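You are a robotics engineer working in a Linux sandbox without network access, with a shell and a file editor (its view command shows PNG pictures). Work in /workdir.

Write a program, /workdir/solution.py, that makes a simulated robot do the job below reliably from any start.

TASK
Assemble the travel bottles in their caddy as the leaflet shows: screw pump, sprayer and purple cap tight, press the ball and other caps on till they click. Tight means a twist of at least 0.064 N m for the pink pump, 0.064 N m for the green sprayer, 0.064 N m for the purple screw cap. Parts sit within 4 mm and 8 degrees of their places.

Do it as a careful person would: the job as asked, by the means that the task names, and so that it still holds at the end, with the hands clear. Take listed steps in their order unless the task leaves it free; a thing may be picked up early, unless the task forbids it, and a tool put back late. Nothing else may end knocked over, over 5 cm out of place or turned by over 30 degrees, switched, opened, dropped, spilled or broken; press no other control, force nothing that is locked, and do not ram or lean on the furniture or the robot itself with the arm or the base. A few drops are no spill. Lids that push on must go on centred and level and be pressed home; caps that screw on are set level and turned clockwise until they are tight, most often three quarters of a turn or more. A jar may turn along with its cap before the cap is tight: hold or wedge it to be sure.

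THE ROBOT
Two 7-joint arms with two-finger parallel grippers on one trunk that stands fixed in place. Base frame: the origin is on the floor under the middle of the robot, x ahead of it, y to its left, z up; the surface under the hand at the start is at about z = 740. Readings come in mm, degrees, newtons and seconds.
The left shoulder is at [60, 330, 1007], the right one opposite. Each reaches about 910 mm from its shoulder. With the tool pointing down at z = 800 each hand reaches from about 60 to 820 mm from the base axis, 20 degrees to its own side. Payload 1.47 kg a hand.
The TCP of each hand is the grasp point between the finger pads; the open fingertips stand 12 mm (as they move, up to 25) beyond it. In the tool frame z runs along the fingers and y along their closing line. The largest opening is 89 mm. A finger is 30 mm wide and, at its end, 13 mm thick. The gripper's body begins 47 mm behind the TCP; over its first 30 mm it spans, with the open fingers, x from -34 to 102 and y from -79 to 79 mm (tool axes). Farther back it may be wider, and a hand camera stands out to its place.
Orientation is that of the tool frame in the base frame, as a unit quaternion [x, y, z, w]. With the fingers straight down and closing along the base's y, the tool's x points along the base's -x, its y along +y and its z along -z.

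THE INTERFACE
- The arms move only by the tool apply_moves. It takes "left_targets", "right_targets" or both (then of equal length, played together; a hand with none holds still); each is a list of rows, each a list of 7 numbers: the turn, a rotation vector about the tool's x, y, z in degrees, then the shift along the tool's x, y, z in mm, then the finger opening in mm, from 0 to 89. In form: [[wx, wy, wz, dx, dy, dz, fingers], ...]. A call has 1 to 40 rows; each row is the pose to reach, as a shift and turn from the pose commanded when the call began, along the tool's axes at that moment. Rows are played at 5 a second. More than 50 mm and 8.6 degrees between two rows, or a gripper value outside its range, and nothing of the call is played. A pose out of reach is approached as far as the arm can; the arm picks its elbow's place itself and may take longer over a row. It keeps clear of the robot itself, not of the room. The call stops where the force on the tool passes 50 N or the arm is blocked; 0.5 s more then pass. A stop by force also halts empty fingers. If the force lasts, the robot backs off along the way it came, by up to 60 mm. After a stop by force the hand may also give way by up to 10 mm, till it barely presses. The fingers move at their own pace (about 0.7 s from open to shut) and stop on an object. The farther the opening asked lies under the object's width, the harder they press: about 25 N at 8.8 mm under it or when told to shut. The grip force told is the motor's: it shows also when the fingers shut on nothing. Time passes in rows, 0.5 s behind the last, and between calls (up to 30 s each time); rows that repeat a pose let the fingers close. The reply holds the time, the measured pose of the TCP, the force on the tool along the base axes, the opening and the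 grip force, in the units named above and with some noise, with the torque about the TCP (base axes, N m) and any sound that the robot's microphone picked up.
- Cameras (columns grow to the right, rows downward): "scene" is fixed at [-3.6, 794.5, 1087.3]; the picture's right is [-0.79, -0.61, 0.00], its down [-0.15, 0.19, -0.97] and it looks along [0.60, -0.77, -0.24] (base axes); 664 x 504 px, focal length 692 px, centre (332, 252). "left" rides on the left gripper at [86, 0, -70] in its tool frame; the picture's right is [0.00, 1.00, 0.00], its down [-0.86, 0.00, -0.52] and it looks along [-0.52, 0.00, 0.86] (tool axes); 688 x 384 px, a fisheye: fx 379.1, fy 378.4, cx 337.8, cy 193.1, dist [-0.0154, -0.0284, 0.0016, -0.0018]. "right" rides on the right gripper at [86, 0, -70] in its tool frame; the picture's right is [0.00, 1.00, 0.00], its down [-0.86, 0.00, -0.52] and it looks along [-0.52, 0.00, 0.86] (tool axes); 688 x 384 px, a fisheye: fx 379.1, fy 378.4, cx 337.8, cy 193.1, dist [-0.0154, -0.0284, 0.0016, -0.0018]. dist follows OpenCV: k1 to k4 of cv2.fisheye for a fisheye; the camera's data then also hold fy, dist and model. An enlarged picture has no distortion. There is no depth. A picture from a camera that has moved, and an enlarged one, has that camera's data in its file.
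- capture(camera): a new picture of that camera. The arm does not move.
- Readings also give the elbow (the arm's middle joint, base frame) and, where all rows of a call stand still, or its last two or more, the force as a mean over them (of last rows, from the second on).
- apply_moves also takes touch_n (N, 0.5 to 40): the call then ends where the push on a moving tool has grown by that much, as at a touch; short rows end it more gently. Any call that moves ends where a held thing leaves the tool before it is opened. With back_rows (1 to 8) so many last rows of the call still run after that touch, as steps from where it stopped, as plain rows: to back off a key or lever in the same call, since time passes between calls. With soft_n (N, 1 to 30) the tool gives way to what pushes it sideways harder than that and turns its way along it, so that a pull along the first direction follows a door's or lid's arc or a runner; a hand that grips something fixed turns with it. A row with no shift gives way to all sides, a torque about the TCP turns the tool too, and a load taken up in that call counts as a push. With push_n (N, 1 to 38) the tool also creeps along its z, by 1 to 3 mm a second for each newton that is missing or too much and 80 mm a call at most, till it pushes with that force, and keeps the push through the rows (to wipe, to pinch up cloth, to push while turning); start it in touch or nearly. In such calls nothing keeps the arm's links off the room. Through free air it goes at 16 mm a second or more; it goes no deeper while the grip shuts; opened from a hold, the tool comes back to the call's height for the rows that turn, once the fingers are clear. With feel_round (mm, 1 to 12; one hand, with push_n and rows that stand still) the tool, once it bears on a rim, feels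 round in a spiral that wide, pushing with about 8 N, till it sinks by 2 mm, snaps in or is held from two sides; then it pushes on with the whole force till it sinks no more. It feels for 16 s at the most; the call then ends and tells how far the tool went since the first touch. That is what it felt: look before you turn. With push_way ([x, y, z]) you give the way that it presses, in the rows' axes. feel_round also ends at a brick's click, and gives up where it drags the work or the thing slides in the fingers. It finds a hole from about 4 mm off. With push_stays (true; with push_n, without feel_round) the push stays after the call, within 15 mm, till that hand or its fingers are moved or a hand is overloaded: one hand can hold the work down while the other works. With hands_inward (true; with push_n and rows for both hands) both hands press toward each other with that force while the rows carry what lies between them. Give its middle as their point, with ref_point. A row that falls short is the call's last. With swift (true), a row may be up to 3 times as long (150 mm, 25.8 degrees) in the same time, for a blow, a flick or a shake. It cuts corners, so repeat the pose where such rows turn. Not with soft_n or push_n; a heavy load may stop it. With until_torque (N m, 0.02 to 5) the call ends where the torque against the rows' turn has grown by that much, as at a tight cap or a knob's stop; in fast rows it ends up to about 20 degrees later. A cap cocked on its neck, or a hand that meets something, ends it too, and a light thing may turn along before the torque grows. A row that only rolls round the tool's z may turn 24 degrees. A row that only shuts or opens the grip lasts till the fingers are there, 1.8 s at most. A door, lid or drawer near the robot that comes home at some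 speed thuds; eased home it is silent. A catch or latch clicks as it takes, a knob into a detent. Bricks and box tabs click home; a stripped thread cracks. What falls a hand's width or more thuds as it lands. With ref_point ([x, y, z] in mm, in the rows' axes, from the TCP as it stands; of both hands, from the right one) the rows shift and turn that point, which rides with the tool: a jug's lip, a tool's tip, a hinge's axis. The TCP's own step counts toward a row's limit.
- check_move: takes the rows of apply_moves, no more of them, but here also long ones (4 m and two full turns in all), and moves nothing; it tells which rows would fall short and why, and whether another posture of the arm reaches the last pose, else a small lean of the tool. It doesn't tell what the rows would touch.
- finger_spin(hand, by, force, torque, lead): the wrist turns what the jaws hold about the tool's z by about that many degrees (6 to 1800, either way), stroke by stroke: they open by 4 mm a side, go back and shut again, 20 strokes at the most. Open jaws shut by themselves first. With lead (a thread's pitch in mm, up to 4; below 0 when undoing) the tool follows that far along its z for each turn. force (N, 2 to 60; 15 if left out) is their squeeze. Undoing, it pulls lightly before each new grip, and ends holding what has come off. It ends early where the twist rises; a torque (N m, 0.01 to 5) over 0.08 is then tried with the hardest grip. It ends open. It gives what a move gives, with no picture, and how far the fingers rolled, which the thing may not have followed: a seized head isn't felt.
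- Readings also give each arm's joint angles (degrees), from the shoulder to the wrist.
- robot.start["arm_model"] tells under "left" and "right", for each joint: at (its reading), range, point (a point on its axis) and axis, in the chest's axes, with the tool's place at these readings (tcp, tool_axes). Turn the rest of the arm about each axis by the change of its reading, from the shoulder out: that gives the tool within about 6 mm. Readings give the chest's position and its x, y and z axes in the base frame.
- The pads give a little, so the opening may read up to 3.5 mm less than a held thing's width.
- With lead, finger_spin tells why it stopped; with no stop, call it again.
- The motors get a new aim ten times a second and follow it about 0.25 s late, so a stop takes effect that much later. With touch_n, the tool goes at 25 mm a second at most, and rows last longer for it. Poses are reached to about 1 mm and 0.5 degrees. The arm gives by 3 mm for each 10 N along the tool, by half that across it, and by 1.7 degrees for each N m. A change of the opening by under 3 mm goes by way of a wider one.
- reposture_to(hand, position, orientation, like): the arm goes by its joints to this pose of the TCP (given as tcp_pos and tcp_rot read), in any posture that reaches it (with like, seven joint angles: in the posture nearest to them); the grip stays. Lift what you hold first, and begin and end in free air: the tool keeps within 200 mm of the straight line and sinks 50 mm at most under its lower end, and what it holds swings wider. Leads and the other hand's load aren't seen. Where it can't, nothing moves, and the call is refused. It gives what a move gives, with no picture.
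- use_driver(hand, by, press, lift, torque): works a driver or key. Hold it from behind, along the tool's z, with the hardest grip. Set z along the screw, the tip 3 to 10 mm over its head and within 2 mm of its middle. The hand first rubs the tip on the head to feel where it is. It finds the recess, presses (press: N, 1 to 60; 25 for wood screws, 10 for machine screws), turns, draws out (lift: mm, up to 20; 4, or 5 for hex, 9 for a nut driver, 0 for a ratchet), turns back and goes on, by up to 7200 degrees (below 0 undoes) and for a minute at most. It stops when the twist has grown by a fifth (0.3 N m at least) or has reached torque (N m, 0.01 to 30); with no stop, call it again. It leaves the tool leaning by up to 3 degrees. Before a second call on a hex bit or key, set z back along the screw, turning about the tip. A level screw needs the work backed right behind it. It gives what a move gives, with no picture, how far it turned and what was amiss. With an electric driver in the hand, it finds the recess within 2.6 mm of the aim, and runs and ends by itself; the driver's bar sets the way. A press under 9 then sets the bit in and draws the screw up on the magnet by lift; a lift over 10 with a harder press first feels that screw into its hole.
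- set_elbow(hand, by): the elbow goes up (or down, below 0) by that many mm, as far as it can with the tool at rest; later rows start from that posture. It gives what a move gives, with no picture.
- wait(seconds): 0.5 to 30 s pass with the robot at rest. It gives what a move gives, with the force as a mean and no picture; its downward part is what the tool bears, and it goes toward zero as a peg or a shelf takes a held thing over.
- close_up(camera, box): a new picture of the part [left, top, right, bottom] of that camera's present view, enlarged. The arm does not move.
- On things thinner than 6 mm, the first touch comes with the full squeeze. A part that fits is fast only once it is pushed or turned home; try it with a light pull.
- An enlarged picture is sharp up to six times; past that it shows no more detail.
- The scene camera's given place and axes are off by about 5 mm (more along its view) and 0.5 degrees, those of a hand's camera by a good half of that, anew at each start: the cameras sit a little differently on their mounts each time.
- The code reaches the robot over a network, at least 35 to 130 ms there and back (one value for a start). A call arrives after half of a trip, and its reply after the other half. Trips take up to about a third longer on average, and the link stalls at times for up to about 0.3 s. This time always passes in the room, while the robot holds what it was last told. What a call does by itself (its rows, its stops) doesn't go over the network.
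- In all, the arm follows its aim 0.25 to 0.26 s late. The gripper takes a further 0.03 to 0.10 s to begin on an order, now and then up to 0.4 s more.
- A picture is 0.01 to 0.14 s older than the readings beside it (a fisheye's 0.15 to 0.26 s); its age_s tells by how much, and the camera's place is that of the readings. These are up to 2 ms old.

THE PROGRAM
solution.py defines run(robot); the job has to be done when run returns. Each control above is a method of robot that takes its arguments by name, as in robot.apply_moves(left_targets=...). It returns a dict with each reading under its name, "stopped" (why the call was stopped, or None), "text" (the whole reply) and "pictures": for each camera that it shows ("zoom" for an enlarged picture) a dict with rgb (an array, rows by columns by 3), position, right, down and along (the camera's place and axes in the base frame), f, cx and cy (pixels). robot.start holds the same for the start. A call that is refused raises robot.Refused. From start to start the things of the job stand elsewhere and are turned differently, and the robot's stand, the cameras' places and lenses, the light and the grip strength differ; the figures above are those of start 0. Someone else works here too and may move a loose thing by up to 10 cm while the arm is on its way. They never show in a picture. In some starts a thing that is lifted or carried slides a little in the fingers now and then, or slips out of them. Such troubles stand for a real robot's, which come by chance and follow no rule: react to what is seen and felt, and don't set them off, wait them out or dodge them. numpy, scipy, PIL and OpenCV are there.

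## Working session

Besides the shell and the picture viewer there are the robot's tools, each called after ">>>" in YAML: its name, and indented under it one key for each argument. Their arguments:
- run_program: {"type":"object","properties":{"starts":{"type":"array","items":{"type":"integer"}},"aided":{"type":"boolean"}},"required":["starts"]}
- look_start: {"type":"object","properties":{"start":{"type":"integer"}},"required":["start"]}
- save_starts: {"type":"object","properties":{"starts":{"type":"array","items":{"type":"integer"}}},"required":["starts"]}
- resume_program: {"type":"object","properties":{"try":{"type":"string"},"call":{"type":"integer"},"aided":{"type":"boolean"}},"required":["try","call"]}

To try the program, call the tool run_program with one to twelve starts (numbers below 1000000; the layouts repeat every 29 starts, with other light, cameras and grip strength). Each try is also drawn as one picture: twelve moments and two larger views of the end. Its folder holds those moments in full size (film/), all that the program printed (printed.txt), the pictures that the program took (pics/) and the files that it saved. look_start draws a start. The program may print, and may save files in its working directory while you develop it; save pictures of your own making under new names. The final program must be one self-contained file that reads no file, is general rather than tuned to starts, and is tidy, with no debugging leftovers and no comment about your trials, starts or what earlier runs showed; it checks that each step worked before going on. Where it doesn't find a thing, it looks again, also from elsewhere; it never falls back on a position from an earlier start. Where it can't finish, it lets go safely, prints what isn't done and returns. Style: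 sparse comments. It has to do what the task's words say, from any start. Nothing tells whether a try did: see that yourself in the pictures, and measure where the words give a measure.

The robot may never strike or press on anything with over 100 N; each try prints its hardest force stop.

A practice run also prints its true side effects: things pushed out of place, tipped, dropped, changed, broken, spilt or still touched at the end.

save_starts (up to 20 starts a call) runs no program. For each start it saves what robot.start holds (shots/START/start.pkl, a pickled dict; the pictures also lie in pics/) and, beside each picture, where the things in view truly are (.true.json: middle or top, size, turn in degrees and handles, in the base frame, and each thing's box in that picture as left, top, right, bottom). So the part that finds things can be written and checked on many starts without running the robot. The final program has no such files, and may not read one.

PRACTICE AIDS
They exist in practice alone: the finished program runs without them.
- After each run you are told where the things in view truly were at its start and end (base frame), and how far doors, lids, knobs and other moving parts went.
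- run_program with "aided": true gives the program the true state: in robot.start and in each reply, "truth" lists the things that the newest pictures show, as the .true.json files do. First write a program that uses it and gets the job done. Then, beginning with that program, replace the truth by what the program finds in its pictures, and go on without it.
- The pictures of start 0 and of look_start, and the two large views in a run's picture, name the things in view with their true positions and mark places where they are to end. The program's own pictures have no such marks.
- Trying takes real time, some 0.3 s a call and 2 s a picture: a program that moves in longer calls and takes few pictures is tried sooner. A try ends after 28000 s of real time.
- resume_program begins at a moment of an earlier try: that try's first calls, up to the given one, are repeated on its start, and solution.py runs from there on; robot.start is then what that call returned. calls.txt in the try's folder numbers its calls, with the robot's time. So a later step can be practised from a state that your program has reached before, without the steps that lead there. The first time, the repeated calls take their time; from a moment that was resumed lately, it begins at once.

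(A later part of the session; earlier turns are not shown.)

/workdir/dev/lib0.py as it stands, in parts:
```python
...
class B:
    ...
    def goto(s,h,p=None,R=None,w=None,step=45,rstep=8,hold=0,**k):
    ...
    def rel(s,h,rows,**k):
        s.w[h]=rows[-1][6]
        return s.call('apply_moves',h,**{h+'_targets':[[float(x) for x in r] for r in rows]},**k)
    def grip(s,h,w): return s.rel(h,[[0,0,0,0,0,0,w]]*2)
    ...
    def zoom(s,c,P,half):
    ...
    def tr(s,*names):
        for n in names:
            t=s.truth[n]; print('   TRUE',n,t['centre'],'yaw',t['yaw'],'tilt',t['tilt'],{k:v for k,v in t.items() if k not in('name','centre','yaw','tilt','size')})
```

View /workdir/dev/v.png

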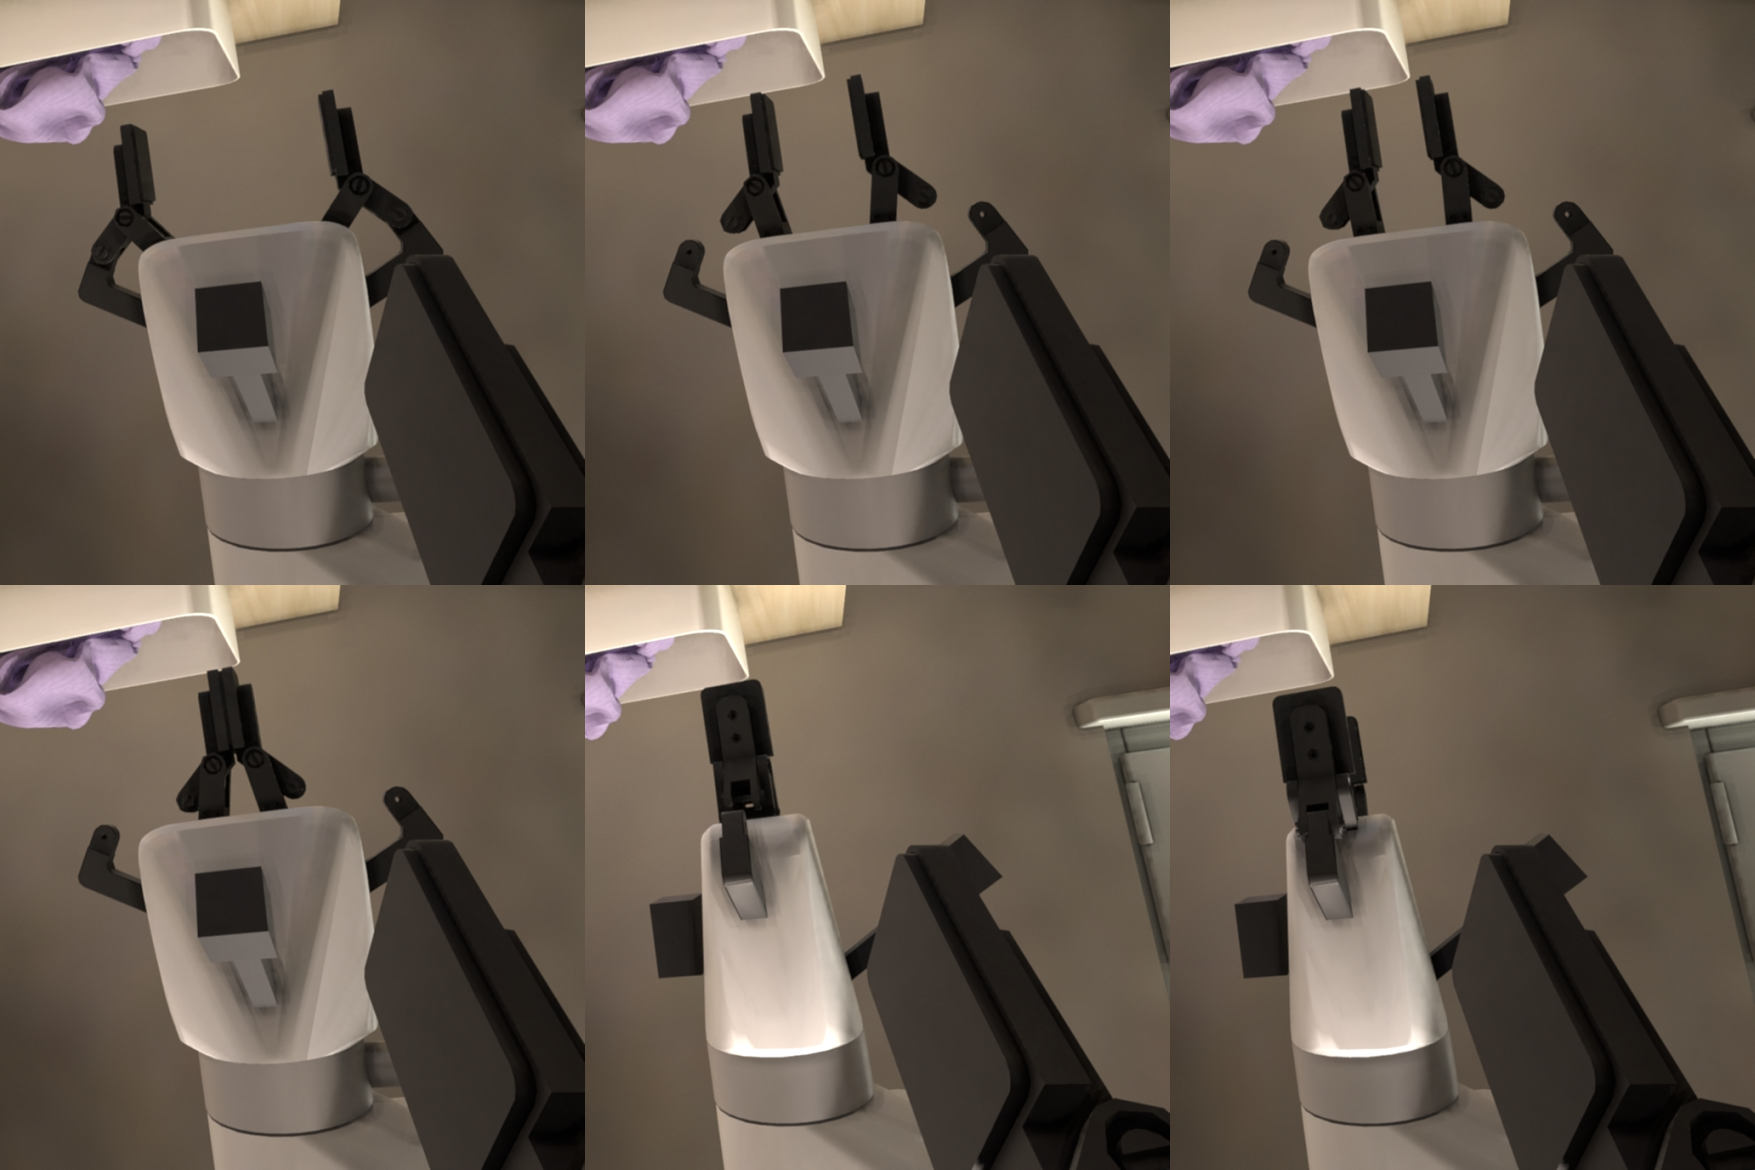

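```bash
cd /workdir; cat > dev/rect.py <<'E'
import json,cv2,numpy as np
def load(f):
    k=json.load(open(f.replace('.png','.json'))); k={a:(np.array(b) if isinstance(b,list) else b) for a,b in k.items()}; k['bgr']=cv2.imread(f); return k
def proj(k,P):
    d=P-k['position']; x,y,z=d@k['right'],d@k['down'],d@k['along']
    if k.get('model')=='fisheye':
        r=np.hypot(x,y)+1e-9; t=np.arctan2(r,z); a=k['dist']; td=t*(1+a[0]*t**2+a[1]*t**4+a[2]*t**6+a[3]*t**8)
        return np.stack([k['f']*td*x/r+k['cx'],k['fy']*td*y/r+k['cy']],-1)
    return np.stack([k['f']*x/z+k['cx'],k['f']*y/z+k['cy']],-1)
def rect(k,O,U,V,ur,vr,s=4,grid=10,gain=1.0,gamma=1.0):
    u=np.arange(ur[0],ur[1],1/s); v=np.arange(vr[0],vr[1],1/s)
    P=np.array(O,float)+u[None,:,None]*np.array(U,float)+v[:,None,None]*np.array(V,float)
    m=(proj(k,P)-0.5).astype(np.float32)
    im=cv2.remap(k['bgr'],m[...,0],m[...,1],cv2.INTER_CUBIC)
    im=np.clip(255*(im/255.)**gamma*gain,0,255).astype(np.uint8)
    ov=im.copy()
    if grid:
      for a in range(int(np.ceil(ur[0]/grid))*grid,int(ur[1]),grid):
        x=int(round((a-ur[0])*s)); cv2.line(ov,(x,0),(x,len(v)),(0,255,255) if a else (0,0,255),1); cv2.putText(im,str(a),(x+1,10),0,.35,(0,255,0),1);cv2.putText(ov,str(a),(x+1,10),0,.35,(0,255,0),1)
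      for a in range(int(np.ceil(vr[0]/grid))*grid,int(vr[1]),grid):
        y=int(round((a-vr[0])*s)); cv2.line(ov,(0,y),(len(u),y),(0,255,255) if a else (0,0,255),1); cv2.putText(im,str(a),(0,y-1),0,.35,(0,255,0),1);cv2.putText(ov,str(a),(0,y-1),0,.35,(0,255,0),1)
    return cv2.addWeighted(im,.75,ov,.25,0)
E
python3 - <<'E'
import sys; sys.path.insert(0,'/workdir/dev')
from rect import *; from cat import cat
d='/workdir/runs/005_start4/pics/'
O=[449.5,200.3,950.4]
ims=[rect(load(d+f),O,[1,0,0],[0,0,-1],(-100,100),(-170,40),4,gamma=.6) for f in('006_zoom.png','013_zoom.png')]
ims+=[rect(load(d+'020_zoom.png'),[450.1,199.3,949.8],[-1,0,0],[0,0,-1],(-70,130),(-170,40),4,gamma=.6)]
ims+=[rect(load(d+'018_zoom.png'),O,[1,0,0],[0,0,-1],(-100,100),(-170,40),4,gamma=.6)]
cat('/workdir/dev/v.png',ims,2)
E
```

```text
(no output)
```

View /workdir/dev/v.png

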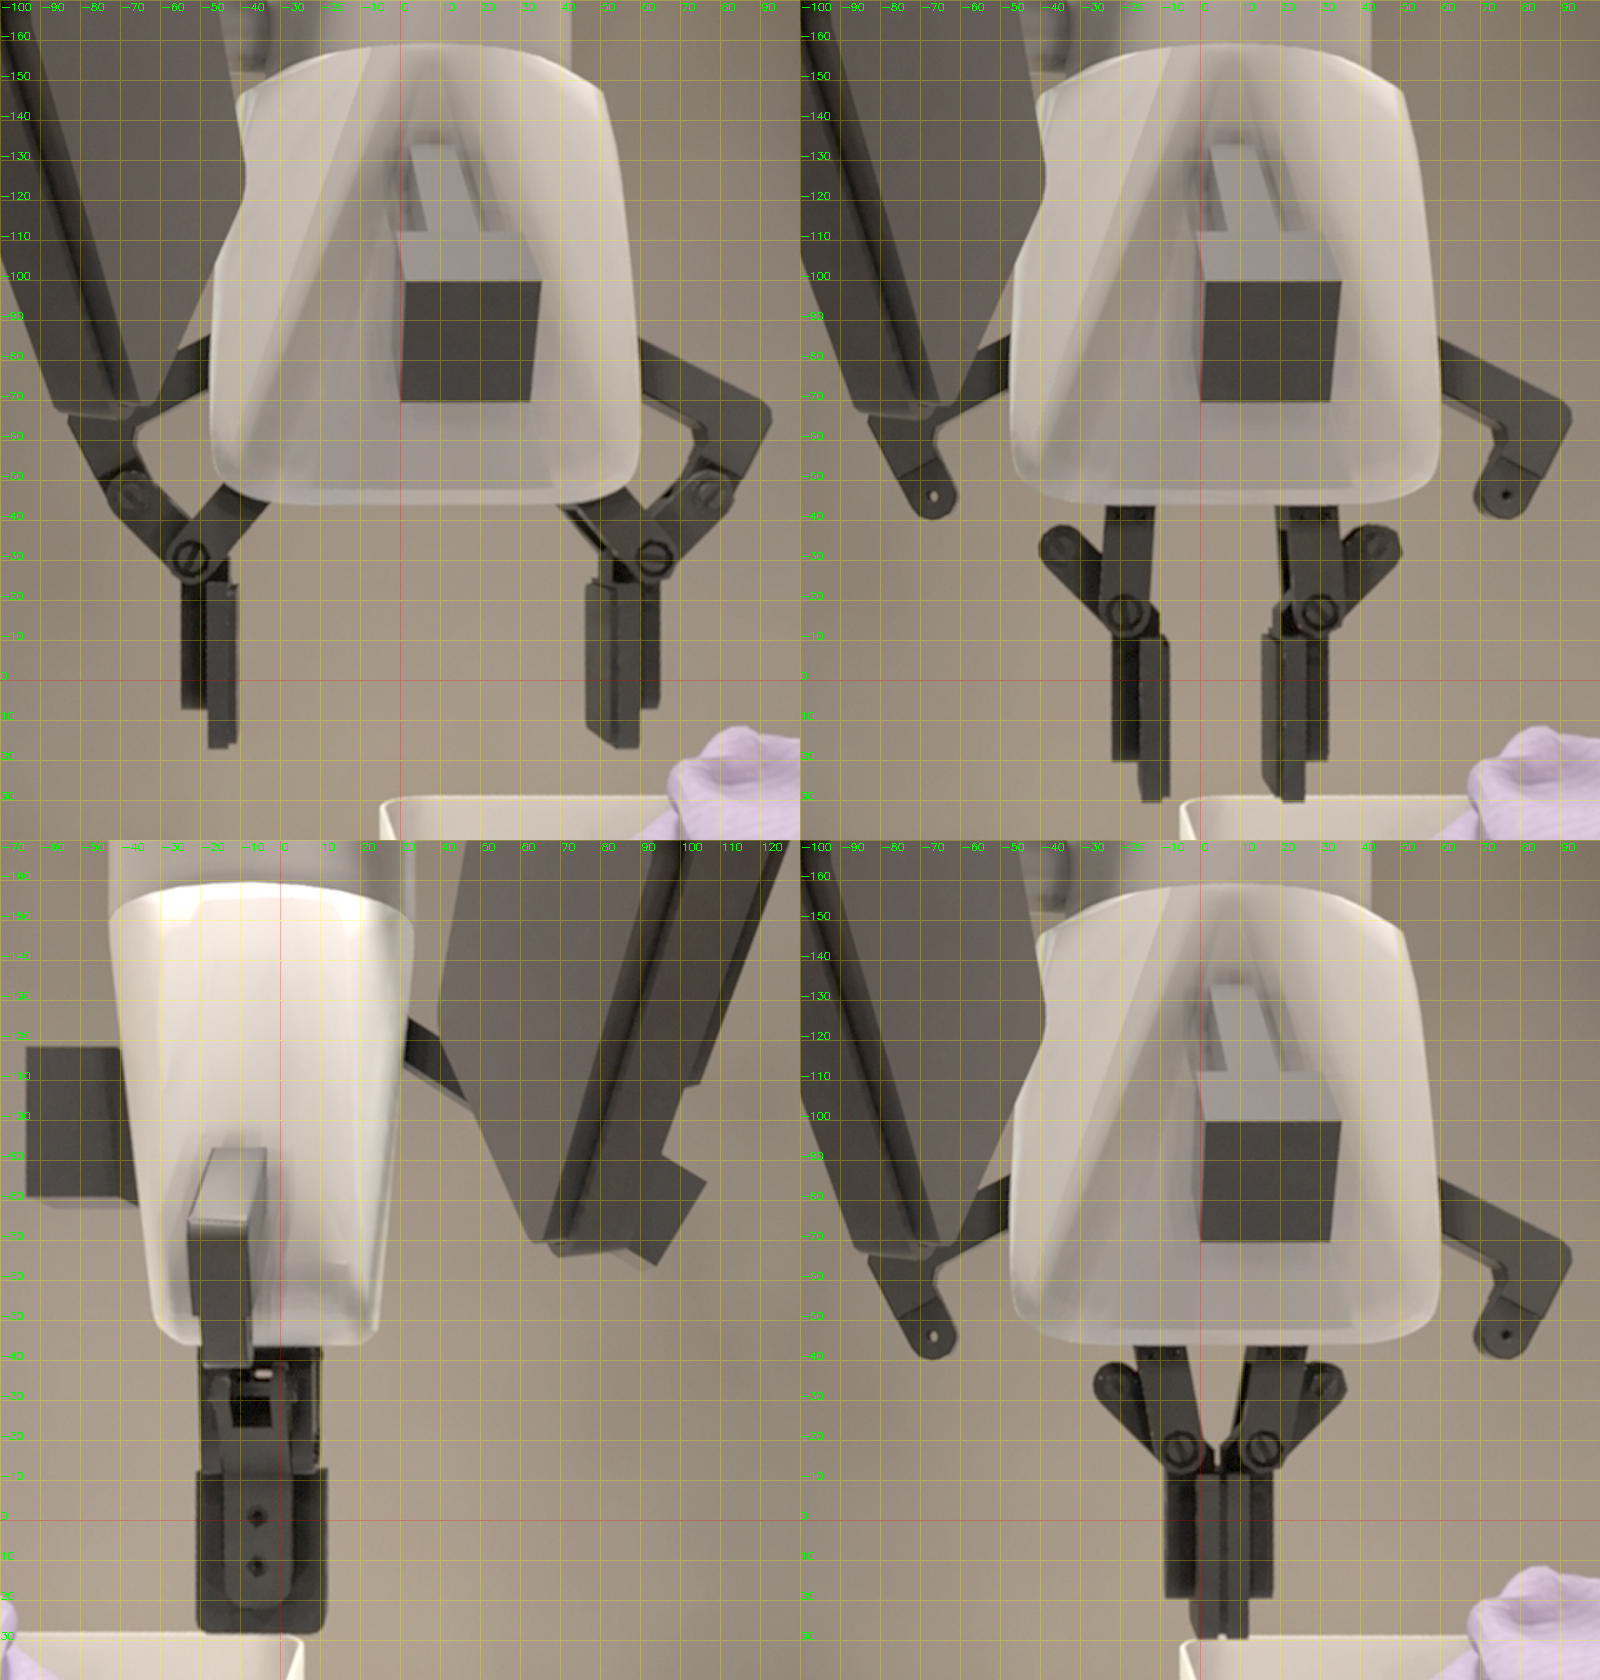

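```bash
cd /workdir; cat > solution.py <<'E'
import sys; sys.path.insert(0,'/workdir/dev')
from lib0 import *
def run(robot):
    b=B(robot); T=b.truth
    C=np.array(T['white bottle caddy']['centre']); a=np.radians(T['white bottle caddy']['yaw']); u=np.array([np.cos(a),np.sin(a),0])
    for n,hf in (('pink travel bottle',45),('white roller ball',25),('purple screw cap',25),('green bottle cap',25),('white bottle caddy',80),('wooden pump rack',90)):
        b.zoom('scene',T[n]['centre'],hf)
    b.goto('right',[400,-250,1000])
    for n in ('pink pump','green sprayer'):
        P=np.array(T[n]['centre']); b.goto('left',P+[86,0,130],D); b.zoom('left',P,55)
    b.goto('left',C+[86,0,200],D); b.zoom('left',C,100)
    for n,k in (('pink',-1),('green',0),('purple',1)):
        P=np.array(T[n+' travel bottle']['centre'])
        b.goto('left',[*P[:2],900],D,w=60)
        b.goto('left',P+[0,0,22]); b.goto('left',P+[0,0,22]); b.grip('left',0)
        b.goto('left',[*P[:2],900])
        Q=C+u*58*k
        b.goto('left',[*Q[:2],900]); b.goto('left',[*Q[:2],845]);b.goto('left',[*Q[:2],845])
        b.goto('left',[*Q[:2],800],step=5,touch_n=6)
        b.zoom('scene',C+[0,0,30],110); b.tr(n+' travel bottle','white bottle caddy')
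        if k==-1:
            b.rel('left',[[0,0,0,0,0,i,0] for i in (1,2,3,4,5,6,6,6)])
            b.rel('left',[[0,0,i,0,0,0,0] for i in (5,10,15,20,20,20)])
            b.rel('left',[[0,0,0,0,0,-i,0] for i in (2,4,6,8,8,8)])
            b.rel('left',[[0,0,i,0,0,0,0] for i in (-5,-10,-15,-20,-20,-20)])
            b.zoom('scene',C+[0,0,30],110); b.tr(n+' travel bottle','white bottle caddy')
        b.grip('left',50)
        b.goto('left',[*Q[:2],900])
    b.zoom('scene',C+[0,0,30],110); b.tr('pink travel bottle','green travel bottle','purple travel bottle','white bottle caddy')
E
```

```text
(no output)
```

>>> run_program:
  starts: [4]
  aided: true

```text
start 4: the program ran to its end; ended at 68 s after 55 calls; force stops 0; side effects: none; picture: runs/006_start4/film.png
truly, at the start (base frame, mm): white bottle caddy middle [508.0, 2.0, 762.0], turned -85.0 degrees; pink travel bottle middle [562.0, 248.0, 786.0], turned 48.0 degrees; green travel bottle middle [647.0, 289.0, 786.0], turned -43.0 degrees; purple travel bottle middle [695.0, 196.0, 778.0], turned 27.0 degrees; pink pump middle [388.0, 119.0, 761.0], turned -175.0 degrees; pink bottle cap middle [637.0, 135.0, 762.0], turned 126.0 degrees; green sprayer middle [425.0, 38.0, 761.0], turned -129.0 degrees; green bottle cap middle [381.0, -94.0, 761.0], turned -118.0 degrees; white roller ball middle [597.0, -17.0, 769.0], turned -92.0 degrees; purple screw cap middle [418.0, -32.0, 763.0], turned 164.0 degrees; wooden pump rack middle [595.0, -92.0, 780.0], turned -92.0 degrees; blue felt board middle [515.0, 71.0, 744.0], turned -92.0 degrees
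truly, at the end (base frame, mm): white bottle caddy middle [506.0, 4.0, 762.0], turned -84.0 degrees; pink travel bottle middle [500.0, 63.0, 790.0], turned 49.0 degrees; green travel bottle middle [506.0, 4.0, 790.0], turned -43.0 degrees; purple travel bottle middle [512.0, -55.0, 790.0], turned 27.0 degrees; pink pump middle [391.0, 120.0, 762.0], turned -176.0 degrees; pink bottle cap middle [637.0, 135.0, 762.0], turned 126.0 degrees; green sprayer middle [420.0, 38.0, 766.0], turned -124.0 degrees; green bottle cap middle [381.0, -94.0, 761.0], turned -118.0 degrees; white roller ball middle [597.0, -17.0, 769.0], turned -92.0 degrees; purple screw cap middle [418.0, -32.0, 763.0], turned 164.0 degrees; wooden pump rack middle [595.0, -92.0, 780.0], turned -92.0 degrees; blue felt board middle [515.0, 71.0, 744.0], turned -92.0 degrees; folded lilac t-shirt middle [569.0, -434.0, 769.0], turned -89.0 degrees; folded lilac t-shirt middle [586.0, -429.0, 749.0], turned -91.0 degrees; travel bottle leaflet middle [867.0, 54.0, 873.0], turned -80.0 degrees
0]"]
apply_moves left t=55.8 p=[696.1, 195.1, 799.0] F=[-1.0, 1.0, 0.3] T=[-0.01, 0.01, 0.02] w=34.0 g=26.6 stop=None ["left joints allow a turn about the tool's z of: [20.0, -360.0]"]
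apply_moves left t=57.8 p=[696.1, 196.0, 898.9] F=[0.5, -1.0, -0.8] T=[-0.05, 0.03, -0.02] w=34.0 g=27.1 stop=None ["left joints allow a turn about the tool's z of: [10.0, -360.0]"]
apply_moves left t=60.5 p=[512.2, -57.7, 900.4] F=[0.3, -0.3, -0.8] T=[0.02, 0.0, 0.0] w=34.0 g=26.4 stop=None ["left joints allow a turn about the tool's z of: [60.0, -340.0]"]
apply_moves left t=61.5 p=[513.2, -56.2, 846.3] F=[-0.8, 0.9, 0.5] T=[0.0, -0.01, -0.01] w=34.0 g=26.9 stop=None ["left joints allow a turn about the tool's z of: [60.0, -340.0]"]
apply_moves left t=62.5 p=[514.0, -56.1, 844.0] F=[-0.4, 0.0, -1.0] T=[-0.03, 0.02, -0.04] w=34.0 g=26.1 stop=None ["left joints allow a turn about the tool's z of: [60.0, -340.0]"]
apply_moves left t=64.8 p=[513.5, -55.2, 810.9] F=[0.0, 0.6, 0.7] T=[-0.01, -0.01, 0.01] w=34.0 g=26.9 stop=stopped in row 9 (left hand): the force on the tool changed by as much as was asked; the commanded pose now lies on the row's line, as far along as the tool got ["left joints allow a turn about the tool's z of: [60.0, -340.0]", "stopped in row 9 (left hand): the force on the tool changed by as much as was asked; the commanded pose now lies on the row's line, as far along as the tool got"]
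zoom scene [282, 249, 434, 401] 3.32 times; it has an f, cx and cy of its own
   TRUE purple travel bottle [512.0, -55.0, 790.0] yaw 27.0 tilt 0 {'foot_top_z': [752.0, 828.0]}
   TRUE white bottle caddy [506.0, 4.0, 762.0] yaw -84.0 tilt 0 {'foot_top_z': [748.0, 776.0]}
apply_moves left t=66.2 p=[513.5, -55.2, 810.9] F=[0.6, -0.1, -0.1] T=[0.01, -0.01, -0.03] w=49.6 g=0.0 stop=None ["left joints allow a turn about the tool's z of: [60.0, -340.0]"]
apply_moves left t=67.4 p=[512.7, -56.7, 899.3] F=[0.7, -0.3, 1.6] T=[0.07, 0.01, -0.03] w=49.6 g=0.1 stop=None ["left joints allow a turn about the tool's z of: [60.0, -340.0]"]
zoom scene [282, 249, 434, 401] 3.32 times; it has an f, cx and cy of its own
   TRUE pink travel bottle [500.0, 63.0, 790.0] yaw 49.0 tilt 0 {'foot_top_z': [752.0, 828.0]}
   TRUE green travel bottle [506.0, 4.0, 790.0] yaw -43.0 tilt 0 {'foot_top_z': [752.0, 828.0]}
   TRUE purple travel bottle [512.0, -55.0, 790.0] yaw 27.0 tilt 0 {'foot_top_z': [752.0, 828.0]}
   TRUE white bottle caddy [506.0, 4.0, 762.0] yaw -84.0 tilt 0 {'foot_top_z': [748.0, 776.0]}
```

```bash
cd /workdir/runs/006_start4; sed -e "s/\"left joints allow[^\"]*\"//; s/apply_moves //; s/the force on the tool changed.*//" printed.txt | cut -c1-200 | sed -n 12,52p; ls pics | grep png | tr '\n' ' '; cd /workdir; python3 - <<'E'
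import sys,glob; sys.path.insert(0,'/workdir/dev')
from rect import *; from cat import cat
fs=sorted(glob.glob('/workdir/runs/006_start4/pics/*zoom.png'))
def side(f,O,ur,vr,s,grid=5):
    k=load(f); d=np.array(O)-k['position']; d[2]=0; d/=np.linalg.norm(d)
    return rect(k,O,[d[1],-d[0],0],[0,0,-1],ur,vr,s,grid,gamma=.7)
ims=[side(fs[0],[562,248,748],(-35,35),(-95,15),7),side(fs[1],[597,-17,748],(-25,25),(-50,10),10),side(fs[2],[418,-32,748],(-25,25),(-50,10),10)]
cat('/workdir/dev/v.png',ims,3)
def top(f,O,y,s=9,ur=(-55,55),vr=(-20,20)):
    a=np.radians(y); return rect(load(f),O,[np.sin(a),-np.cos(a),0],[-np.cos(a),-np.sin(a),0],ur,vr,s,5,gamma=.8)
cat('/workdir/dev/v1.png',[top(fs[6],[388,119,761],-175,12),top(fs[7],[425,38,761],-129,12),top(fs[8],[508,2,776],5,6,(-110,110),(-40,40))],1)
E
```

```text
left t=7.0 p=[592.8, 3.1, 960.4] F=[-0.8, 0.4, 0.0] T=[-0.02, 0.01, 0.01] w=88.3 g=0.0 stop=None []
zoom left [195, 0, 477, 128] 2.08 times; it has an f, cx and cy of its own
left t=9.7 p=[561.2, 246.7, 899.1] F=[0.4, 0.2, 0.0] T=[0.0, 0.0, -0.02] w=60.0 g=0.1 stop=None []
left t=11.7 p=[561.1, 248.9, 808.2] F=[-0.2, -0.6, -0.6] T=[-0.01, 0.0, 0.01] w=60.0 g=0.1 stop=None []
left t=12.5 p=[562.2, 247.6, 808.9] F=[-1.2, 0.5, 0.8] T=[0.0, 0.0, 0.04] w=60.0 g=0.1 stop=None []
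left t=13.9 p=[562.7, 248.3, 808.8] F=[0.7, 0.2, 0.7] T=[0.02, 0.0, 0.04] w=34.3 g=27.0 stop=None []
left t=15.2 p=[560.3, 249.6, 900.8] F=[-0.7, -0.6, -1.6] T=[-0.01, -0.01, 0.05] w=34.3 g=26.5 stop=None []
left t=16.8 p=[505.0, 56.7, 900.1] F=[1.1, -0.2, 0.3] T=[-0.02, 0.04, -0.01] w=34.3 g=27.3 stop=None []
left t=17.9 p=[504.6, 61.5, 846.1] F=[-0.7, -0.4, 0.0] T=[-0.01, -0.01, -0.01] w=34.3 g=26.9 stop=None []
left t=18.8 p=[502.2, 59.2, 844.9] F=[-0.3, 0.8, -1.2] T=[-0.03, 0.01, -0.01] w=34.3 g=27.4 stop=None []
left t=21.1 p=[500.9, 59.8, 813.0] F=[-0.1, 0.6, 0.4] T=[0.01, 0.04, 0.0] w=34.3 g=27.0 stop=stopped in row 9 (left hand): 
zoom scene [282, 249, 434, 401] 3.32 times; it has an f, cx and cy of its own
   TRUE pink travel bottle [500.0, 60.0, 790.0] yaw 48.0 tilt 1 {'foot_top_z': [752.0, 828.0]}
   TRUE white bottle caddy [506.0, 0.0, 762.0] yaw -84.0 tilt 0 {'foot_top_z': [748.0, 776.0]}
left t=23.5 p=[501.8, 59.5, 812.7] F=[-2.5, 1.4, 10.5] T=[0.07, 0.1, 0.0] w=34.3 g=26.2 stop=None []
left t=25.3 p=[503.3, 59.9, 812.5] F=[-1.2, 2.6, 8.6] T=[0.04, 0.0, 0.03] w=34.3 g=27.0 stop=None []
left t=27.1 p=[501.4, 59.8, 814.8] F=[0.2, -0.5, 0.6] T=[-0.02, -0.02, 0.01] w=34.3 g=26.9 stop=None []
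left t=28.9 p=[501.6, 60.1, 814.5] F=[-1.1, 0.5, 0.0] T=[0.0, -0.01, 0.0] w=34.3 g=27.1 stop=None []
zoom scene [282, 249, 434, 401] 3.32 times; it has an f, cx and cy of its own
   TRUE pink travel bottle [500.0, 60.0, 792.0] yaw 48.0 tilt 1 {'foot_top_z': [753.0, 830.0]}
   TRUE white bottle caddy [506.0, 1.0, 762.0] yaw -84.0 tilt 0 {'foot_top_z': [748.0, 776.0]}
left t=30.4 p=[501.7, 60.1, 814.5] F=[0.3, 0.3, 0.9] T=[0.01, 0.02, 0.02] w=50.1 g=0.1 stop=None []
left t=31.5 p=[502.3, 59.2, 897.8] F=[-0.6, 0.1, 0.1] T=[-0.02, -0.04, 0.0] w=50.1 g=0.0 stop=None []
left t=34.3 p=[646.2, 289.8, 903.4] F=[0.3, -0.5, 0.8] T=[0.0, 0.01, -0.01] w=60.1 g=0.0 stop=None []
left t=36.4 p=[649.5, 290.9, 809.5] F=[-0.2, 0.4, 0.0] T=[0.01, -0.01, -0.01] w=60.1 g=0.0 stop=None []
left t=37.2 p=[648.0, 288.5, 806.5] F=[-0.7, -0.4, -0.7] T=[-0.01, 0.03, 0.01] w=60.1 g=0.1 stop=None []
left t=38.6 p=[648.5, 288.4, 806.7] F=[-1.0, 0.1, 0.3] T=[-0.02, 0.0, 0.01] w=34.1 g=27.2 stop=None []
left t=39.8 p=[647.1, 287.6, 898.3] F=[-0.2, -0.9, -0.9] T=[-0.03, 0.03, -0.02] w=34.1 g=26.8 stop=None []
left t=42.0 p=[511.7, 3.3, 900.7] F=[0.1, 0.6, 0.1] T=[-0.05, 0.03, -0.02] w=34.1 g=26.6 stop=None []
left t=43.2 p=[506.4, 0.5, 842.8] F=[0.4, -0.1, -0.5] T=[0.0, 0.01, 0.0] w=34.1 g=26.6 stop=None []
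left t=44.0 p=[507.5, 2.2, 845.6] F=[-0.2, 0.4, 1.3] T=[0.01, 0.03, 0.0] w=34.1 g=26.3 stop=None []
left t=46.6 p=[506.8, 2.3, 810.6] F=[0.4, 0.4, 0.3] T=[-0.02, 0.01, 0.01] w=34.1 g=27.3 stop=stopped in row 10 (left hand): 
zoom scene [282, 249, 434, 401] 3.32 times; it has an f, cx and cy of its own
   TRUE green travel bottle [506.0, 2.0, 790.0] yaw -43.0 tilt 0 {'foot_top_z': [752.0, 828.0]}
   TRUE white bottle caddy [506.0, 1.0, 762.0] yaw -84.0 tilt 0 {'foot_top_z': [748.0, 776.0]}
left t=47.9 p=[506.8, 2.3, 810.6] F=[-0.6, -0.3, -1.7] T=[0.0, -0.02, 0.0] w=50.2 g=0.1 stop=None []
left t=49.0 p=[506.7, 2.9, 897.8] F=[0.6, 0.2, -0.6] T=[-0.04, 0.05, 0.0] w=50.2 g=0.0 stop=None []
left t=50.9 p=[696.9, 196.6, 902.3] F=[0.0, 0.2, -0.3] T=[-0.03, -0.04, -0.01] w=59.9 g=0.0 stop=None []
left t=52.9 p=[692.9, 197.9, 801.5] F=[0.3, -0.5, -1.4] T=[-0.02, -0.01, -0.03] w=59.9 g=0.0 stop=None []
left t=54.6 p=[696.1, 195.1, 799.0] F=[-0.6, -0.9, 0.0] T=[-0.01, 0.01, -0.03] w=59.9 g=0.0 stop=None []
left t=55.8 p=[696.1, 195.1, 799.0] F=[-1.0, 1.0, 0.3] T=[-0.01, 0.01, 0.02] w=34.0 g=26.6 stop=None []
000_left.png 000_right.png 000_scene.png 001_zoom.png 002_zoom.png 003_zoom.png 004_zoom.png 005_zoom.png 006_zoom.png 009_zoom.png 012_zoom.png 014_zoom.png 026_zoom.png 033_zoom.png 048_zoom.png 062_zoom.png 066_zoom.png 
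```

View /workdir/dev/v.png

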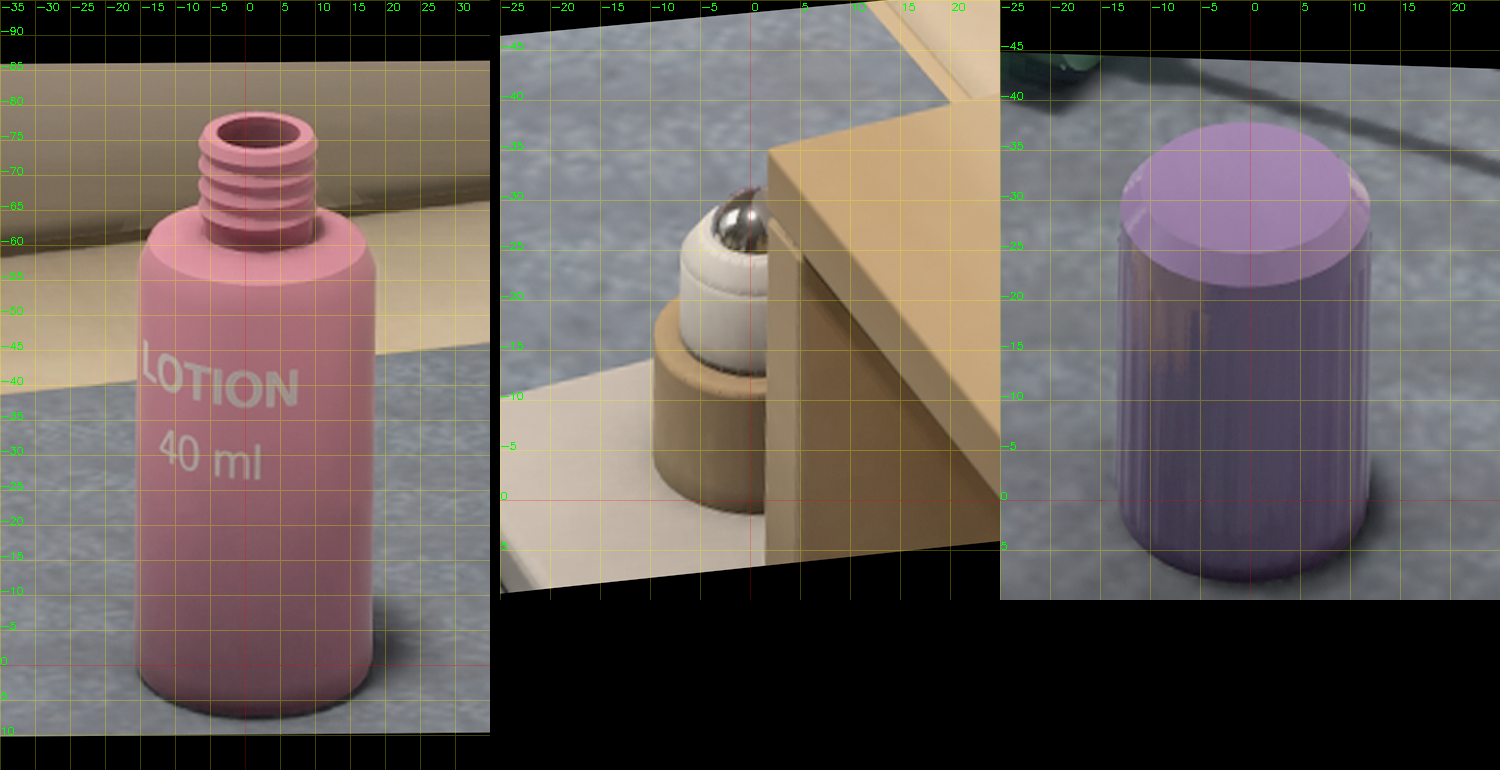

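View /workdir/dev/v1.png

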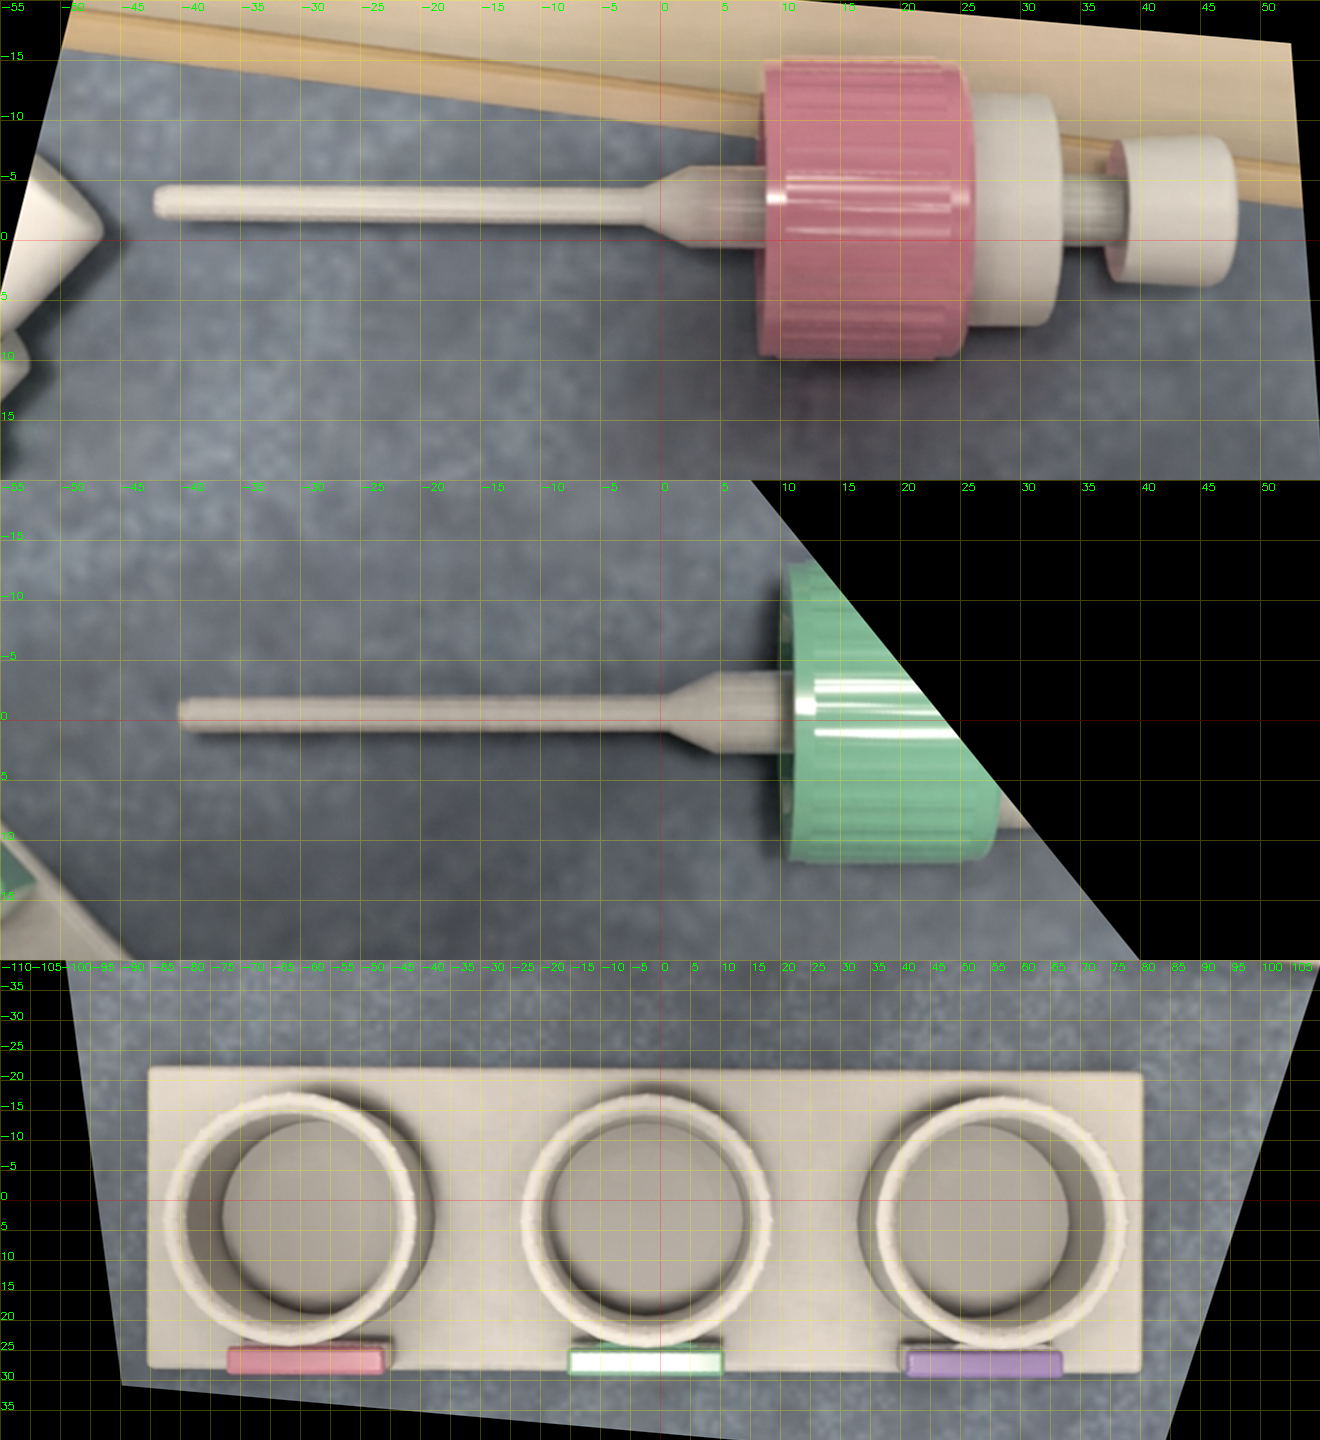

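```bash
cd /workdir; cat > solution.py <<'E'
import sys,time; sys.path.insert(0,'/workdir/dev')
from lib0 import *
def run(robot):
    h='left'
    r=robot.start
    p=np.array(r[h+'_tcp_pos']); R=Rot.from_quat(r[h+'_tcp_rot'])
    def mv(tag,rows,**k):
        nonlocal p,R
        t=time.time()
        r=robot.apply_moves(left_targets=[[float(x) for x in a]+[60.] for a in rows],**k)
        p=p+R.apply(rows[-1][3:6]); R=R*Rot.from_rotvec(rows[-1][:3],degrees=True)
        print(tag,np.round(p,1),'err',np.round(np.array(r[h+'_tcp_pos'])-p,1),np.round((Rot.from_quat(r[h+'_tcp_rot'])*R.inv()).as_rotvec(degrees=True),2),r[h+'_ft_torque'],r['time'],round(time.time()-t,2))
    mv('big',[[0,0,0,-10*i,0,30*i] for i in range(1,6)])
    mv('zero',[[0]*6]); mv('zero',[[0]*6]); mv('zero5',[[0]*6]*5)
    for i in range(4): mv('x.3',[[0,0,0,.3,0,0]])
    for i in range(3): mv('x-1',[[0,0,0,-1,0,0]])
    for i in range(3): mv('x-1 hold',[[0,0,0,-1,0,0]]*4)
    for i in range(3): mv('z3',[[0,0,0,0,0,3]])
    for i in range(3): mv('z10',[[0,0,0,0,0,2*k] for k in range(1,6)])
    for i in range(3): mv('z10touch',[[0,0,0,0,0,2*k] for k in range(1,6)],touch_n=5)
    for i in range(3): mv('up40',[[0,0,0,0,0,-40]])
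    for i in range(3): mv('zero',[[0]*6])
    for i in range(3): mv('rot',[[0,0,-20,0,0,0]])
    for i in range(3): mv('rot',[[0,0,1,0,0,0]])
    for i in range(4):
        r=robot.wait(seconds=[.5,2,2,5][i]); print(r[h+'_tcp_pos'],r[h+'_ft_torque'],r[h+'_contact_force'])
    for i in range(3):
        t=time.time(); robot.capture(camera='left'); t1=time.time(); robot.close_up(camera='left',box=[200,50,400,250]); print(t1-t,time.time()-t1)
E
```

```text
(no output)
```

>>> run_program:
  starts: [4]

```text
start 4: the program ran to its end; ended at 50 s after 45 calls; force stops 0; side effects: none; picture: runs/007_start4/film.png
truly, at the start (base frame, mm): white bottle caddy middle [508.0, 2.0, 762.0], turned -85.0 degrees; pink travel bottle middle [562.0, 248.0, 786.0], turned 48.0 degrees; green travel bottle middle [647.0, 289.0, 786.0], turned -43.0 degrees; purple travel bottle middle [695.0, 196.0, 778.0], turned 27.0 degrees; pink pump middle [388.0, 119.0, 761.0], turned -175.0 degrees; pink bottle cap middle [637.0, 135.0, 762.0], turned 126.0 degrees; green sprayer middle [425.0, 38.0, 761.0], turned -129.0 degrees; green bottle cap middle [381.0, -94.0, 761.0], turned -118.0 degrees; white roller ball middle [597.0, -17.0, 769.0], turned -92.0 degrees; purple screw cap middle [418.0, -32.0, 763.0], turned 164.0 degrees; wooden pump rack middle [595.0, -92.0, 780.0], turned -92.0 degrees; blue felt board middle [515.0, 71.0, 744.0], turned -92.0 degrees
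truly, at the end (base frame, mm): white bottle caddy middle [508.0, 2.0, 762.0], turned -85.0 degrees; pink travel bottle middle [562.0, 248.0, 786.0], turned 48.0 degrees; green travel bottle middle [647.0, 289.0, 786.0], turned -43.0 degrees; purple travel bottle middle [695.0, 196.0, 778.0], turned 27.0 degrees; pink pump middle [388.0, 119.0, 761.0], turned -175.0 degrees; pink bottle cap middle [637.0, 135.0, 762.0], turned 126.0 degrees; green sprayer middle [425.0, 38.0, 761.0], turned -129.0 degrees; green bottle cap middle [381.0, -94.0, 761.0], turned -118.0 degrees; white roller ball middle [597.0, -17.0, 769.0], turned -92.0 degrees; purple screw cap middle [418.0, -32.0, 763.0], turned 164.0 degrees; blue felt board middle [515.0, 71.0, 744.0], turned -92.0 degrees; wooden pump rack middle [595.0, -92.0, 780.0], turned -92.0 degrees
hold [403.9 173.9 947.7] err [-0.3  0.2  1.1] [0. 0. 0.] [0.0, 0.03, -0.01] 12.2 0.84
x-1 hold [404.9 173.9 947.7] err [-0.4 -0.1  0.9] [0. 0. 0.] [0.0, 0.02, 0.0] 13.6 1.57
x-1 hold [405.9 173.9 947.7] err [-1.3  1.   0. ] [0. 0. 0.] [0.0, -0.04, -0.01] 15.0 1.2
z3 [405.9 173.9 944.7] err [0.2 0.6 0.6] [0. 0. 0.] [0.02, 0.0, 0.0] 15.9 0.91
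z3 [405.9 173.9 941.7] err [0.1 0.4 0. ] [0.   0.11 0.  ] [-0.01, -0.06, 0.01] 16.7 0.89
z3 [405.9 173.9 938.7] err [0.4 0.3 0.1] [0. 0. 0.] [0.0, 0.0, 0.03] 17.5 0.78
z10 [405.9 173.9 928.7] err [-0.1 -0.5 -0.9] [0.11 0.   0.  ] [-0.02, 0.02, 0.02] 19.1 2.05
z10 [405.9 173.9 918.7] err [-0.2 -0.4 -0.4] [0.   0.11 0.  ] [-0.03, -0.02, 0.03] 20.8 1.54
z10 [405.9 173.9 908.7] err [-0.7  0.2  0.4] [0. 0. 0.] [0.01, -0.01, 0.01] 22.4 1.49
z10touch [405.9 173.9 898.7] err [0.3 0.9 0.5] [0.   0.11 0.  ] [0.02, 0.01, -0.02] 24.0 1.5
z10touch [405.9 173.9 888.7] err [-0.1  0.7 -1.1] [0.11 0.   0.  ] [-0.02, 0.0, 0.0] 25.6 2.2
z10touch [405.9 173.9 878.7] err [ 0.1  0.7 -0.9] [0.11 0.11 0.  ] [-0.02, 0.03, 0.0] 27.2 1.29
up40 [405.9 173.9 918.7] err [-0.3  0.7 -0.2] [ 0.   -0.11  0.  ] [-0.01, 0.02, 0.0] 28.1 0.66
up40 [405.9 173.9 958.7] err [0.  0.3 0.1] [0. 0. 0.] [-0.03, 0.0, -0.02] 28.9 0.75
up40 [405.9 173.9 998.7] err [-1.1  0.3 -1.2] [ 0.   -0.11  0.  ] [0.04, 0.01, 0.02] 29.8 0.82
zero [405.9 173.9 998.7] err [ 0.   0.2 -1. ] [0. 0. 0.] [-0.01, -0.03, 0.02] 30.6 1.32
zero [405.9 173.9 998.7] err [-0.1  0.2 -1. ] [0. 0. 0.] [-0.02, -0.02, 0.01] 31.4 0.8
zero [405.9 173.9 998.7] err [-0.1  0.2 -1. ] [0. 0. 0.] [0.0, -0.02, -0.01] 32.2 0.8
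rot [405.9 173.9 998.7] err [ 0.   0.1 -1. ] [0.   0.   0.15] [0.01, -0.04, -0.02] 33.0 0.75
rot [405.9 173.9 998.7] err [ 0.1  0.2 -0.9] [-0.04  0.11  0.13] [0.01, 0.03, 0.0] 33.9 0.62
rot [405.9 173.9 998.7] err [ 0.1  0.1 -0.8] [0.   0.   0.26] [0.0, 0.02, 0.02] 34.7 0.58
rot [405.9 173.9 998.7] err [0.2 0.3 0.3] [ 0.    0.   -0.02] [0.01, 0.02, -0.01] 35.6 0.59
rot [405.9 173.9 998.7] err [0.2 0.3 0.3] [0.   0.   0.15] [-0.01, 0.03, -0.01] 36.4 1.1
rot [405.9 173.9 998.7] err [0.1 0.2 0.3] [ 0.    0.   -0.03] [-0.02, -0.01, -0.03] 37.2 0.86
[406.1, 174.1, 999.1] [0.02, -0.01, 0.0] [-0.2, 0.2, -0.8]
[406.1, 174.1, 999.1] [-0.03, 0.02, 0.0] [-0.1, -0.6, 0.1]
[406.1, 174.2, 999.1] [0.0, -0.05, -0.05] [-0.5, 0.3, 0.5]
[406.1, 174.2, 999.0] [0.0, 0.02, -0.03] [-0.1, -0.9, 0.8]
2.561495780944824 2.3580729961395264
1.8652980327606201 1.8364546298980713
1.7629265785217285 1.6578822135925293
```

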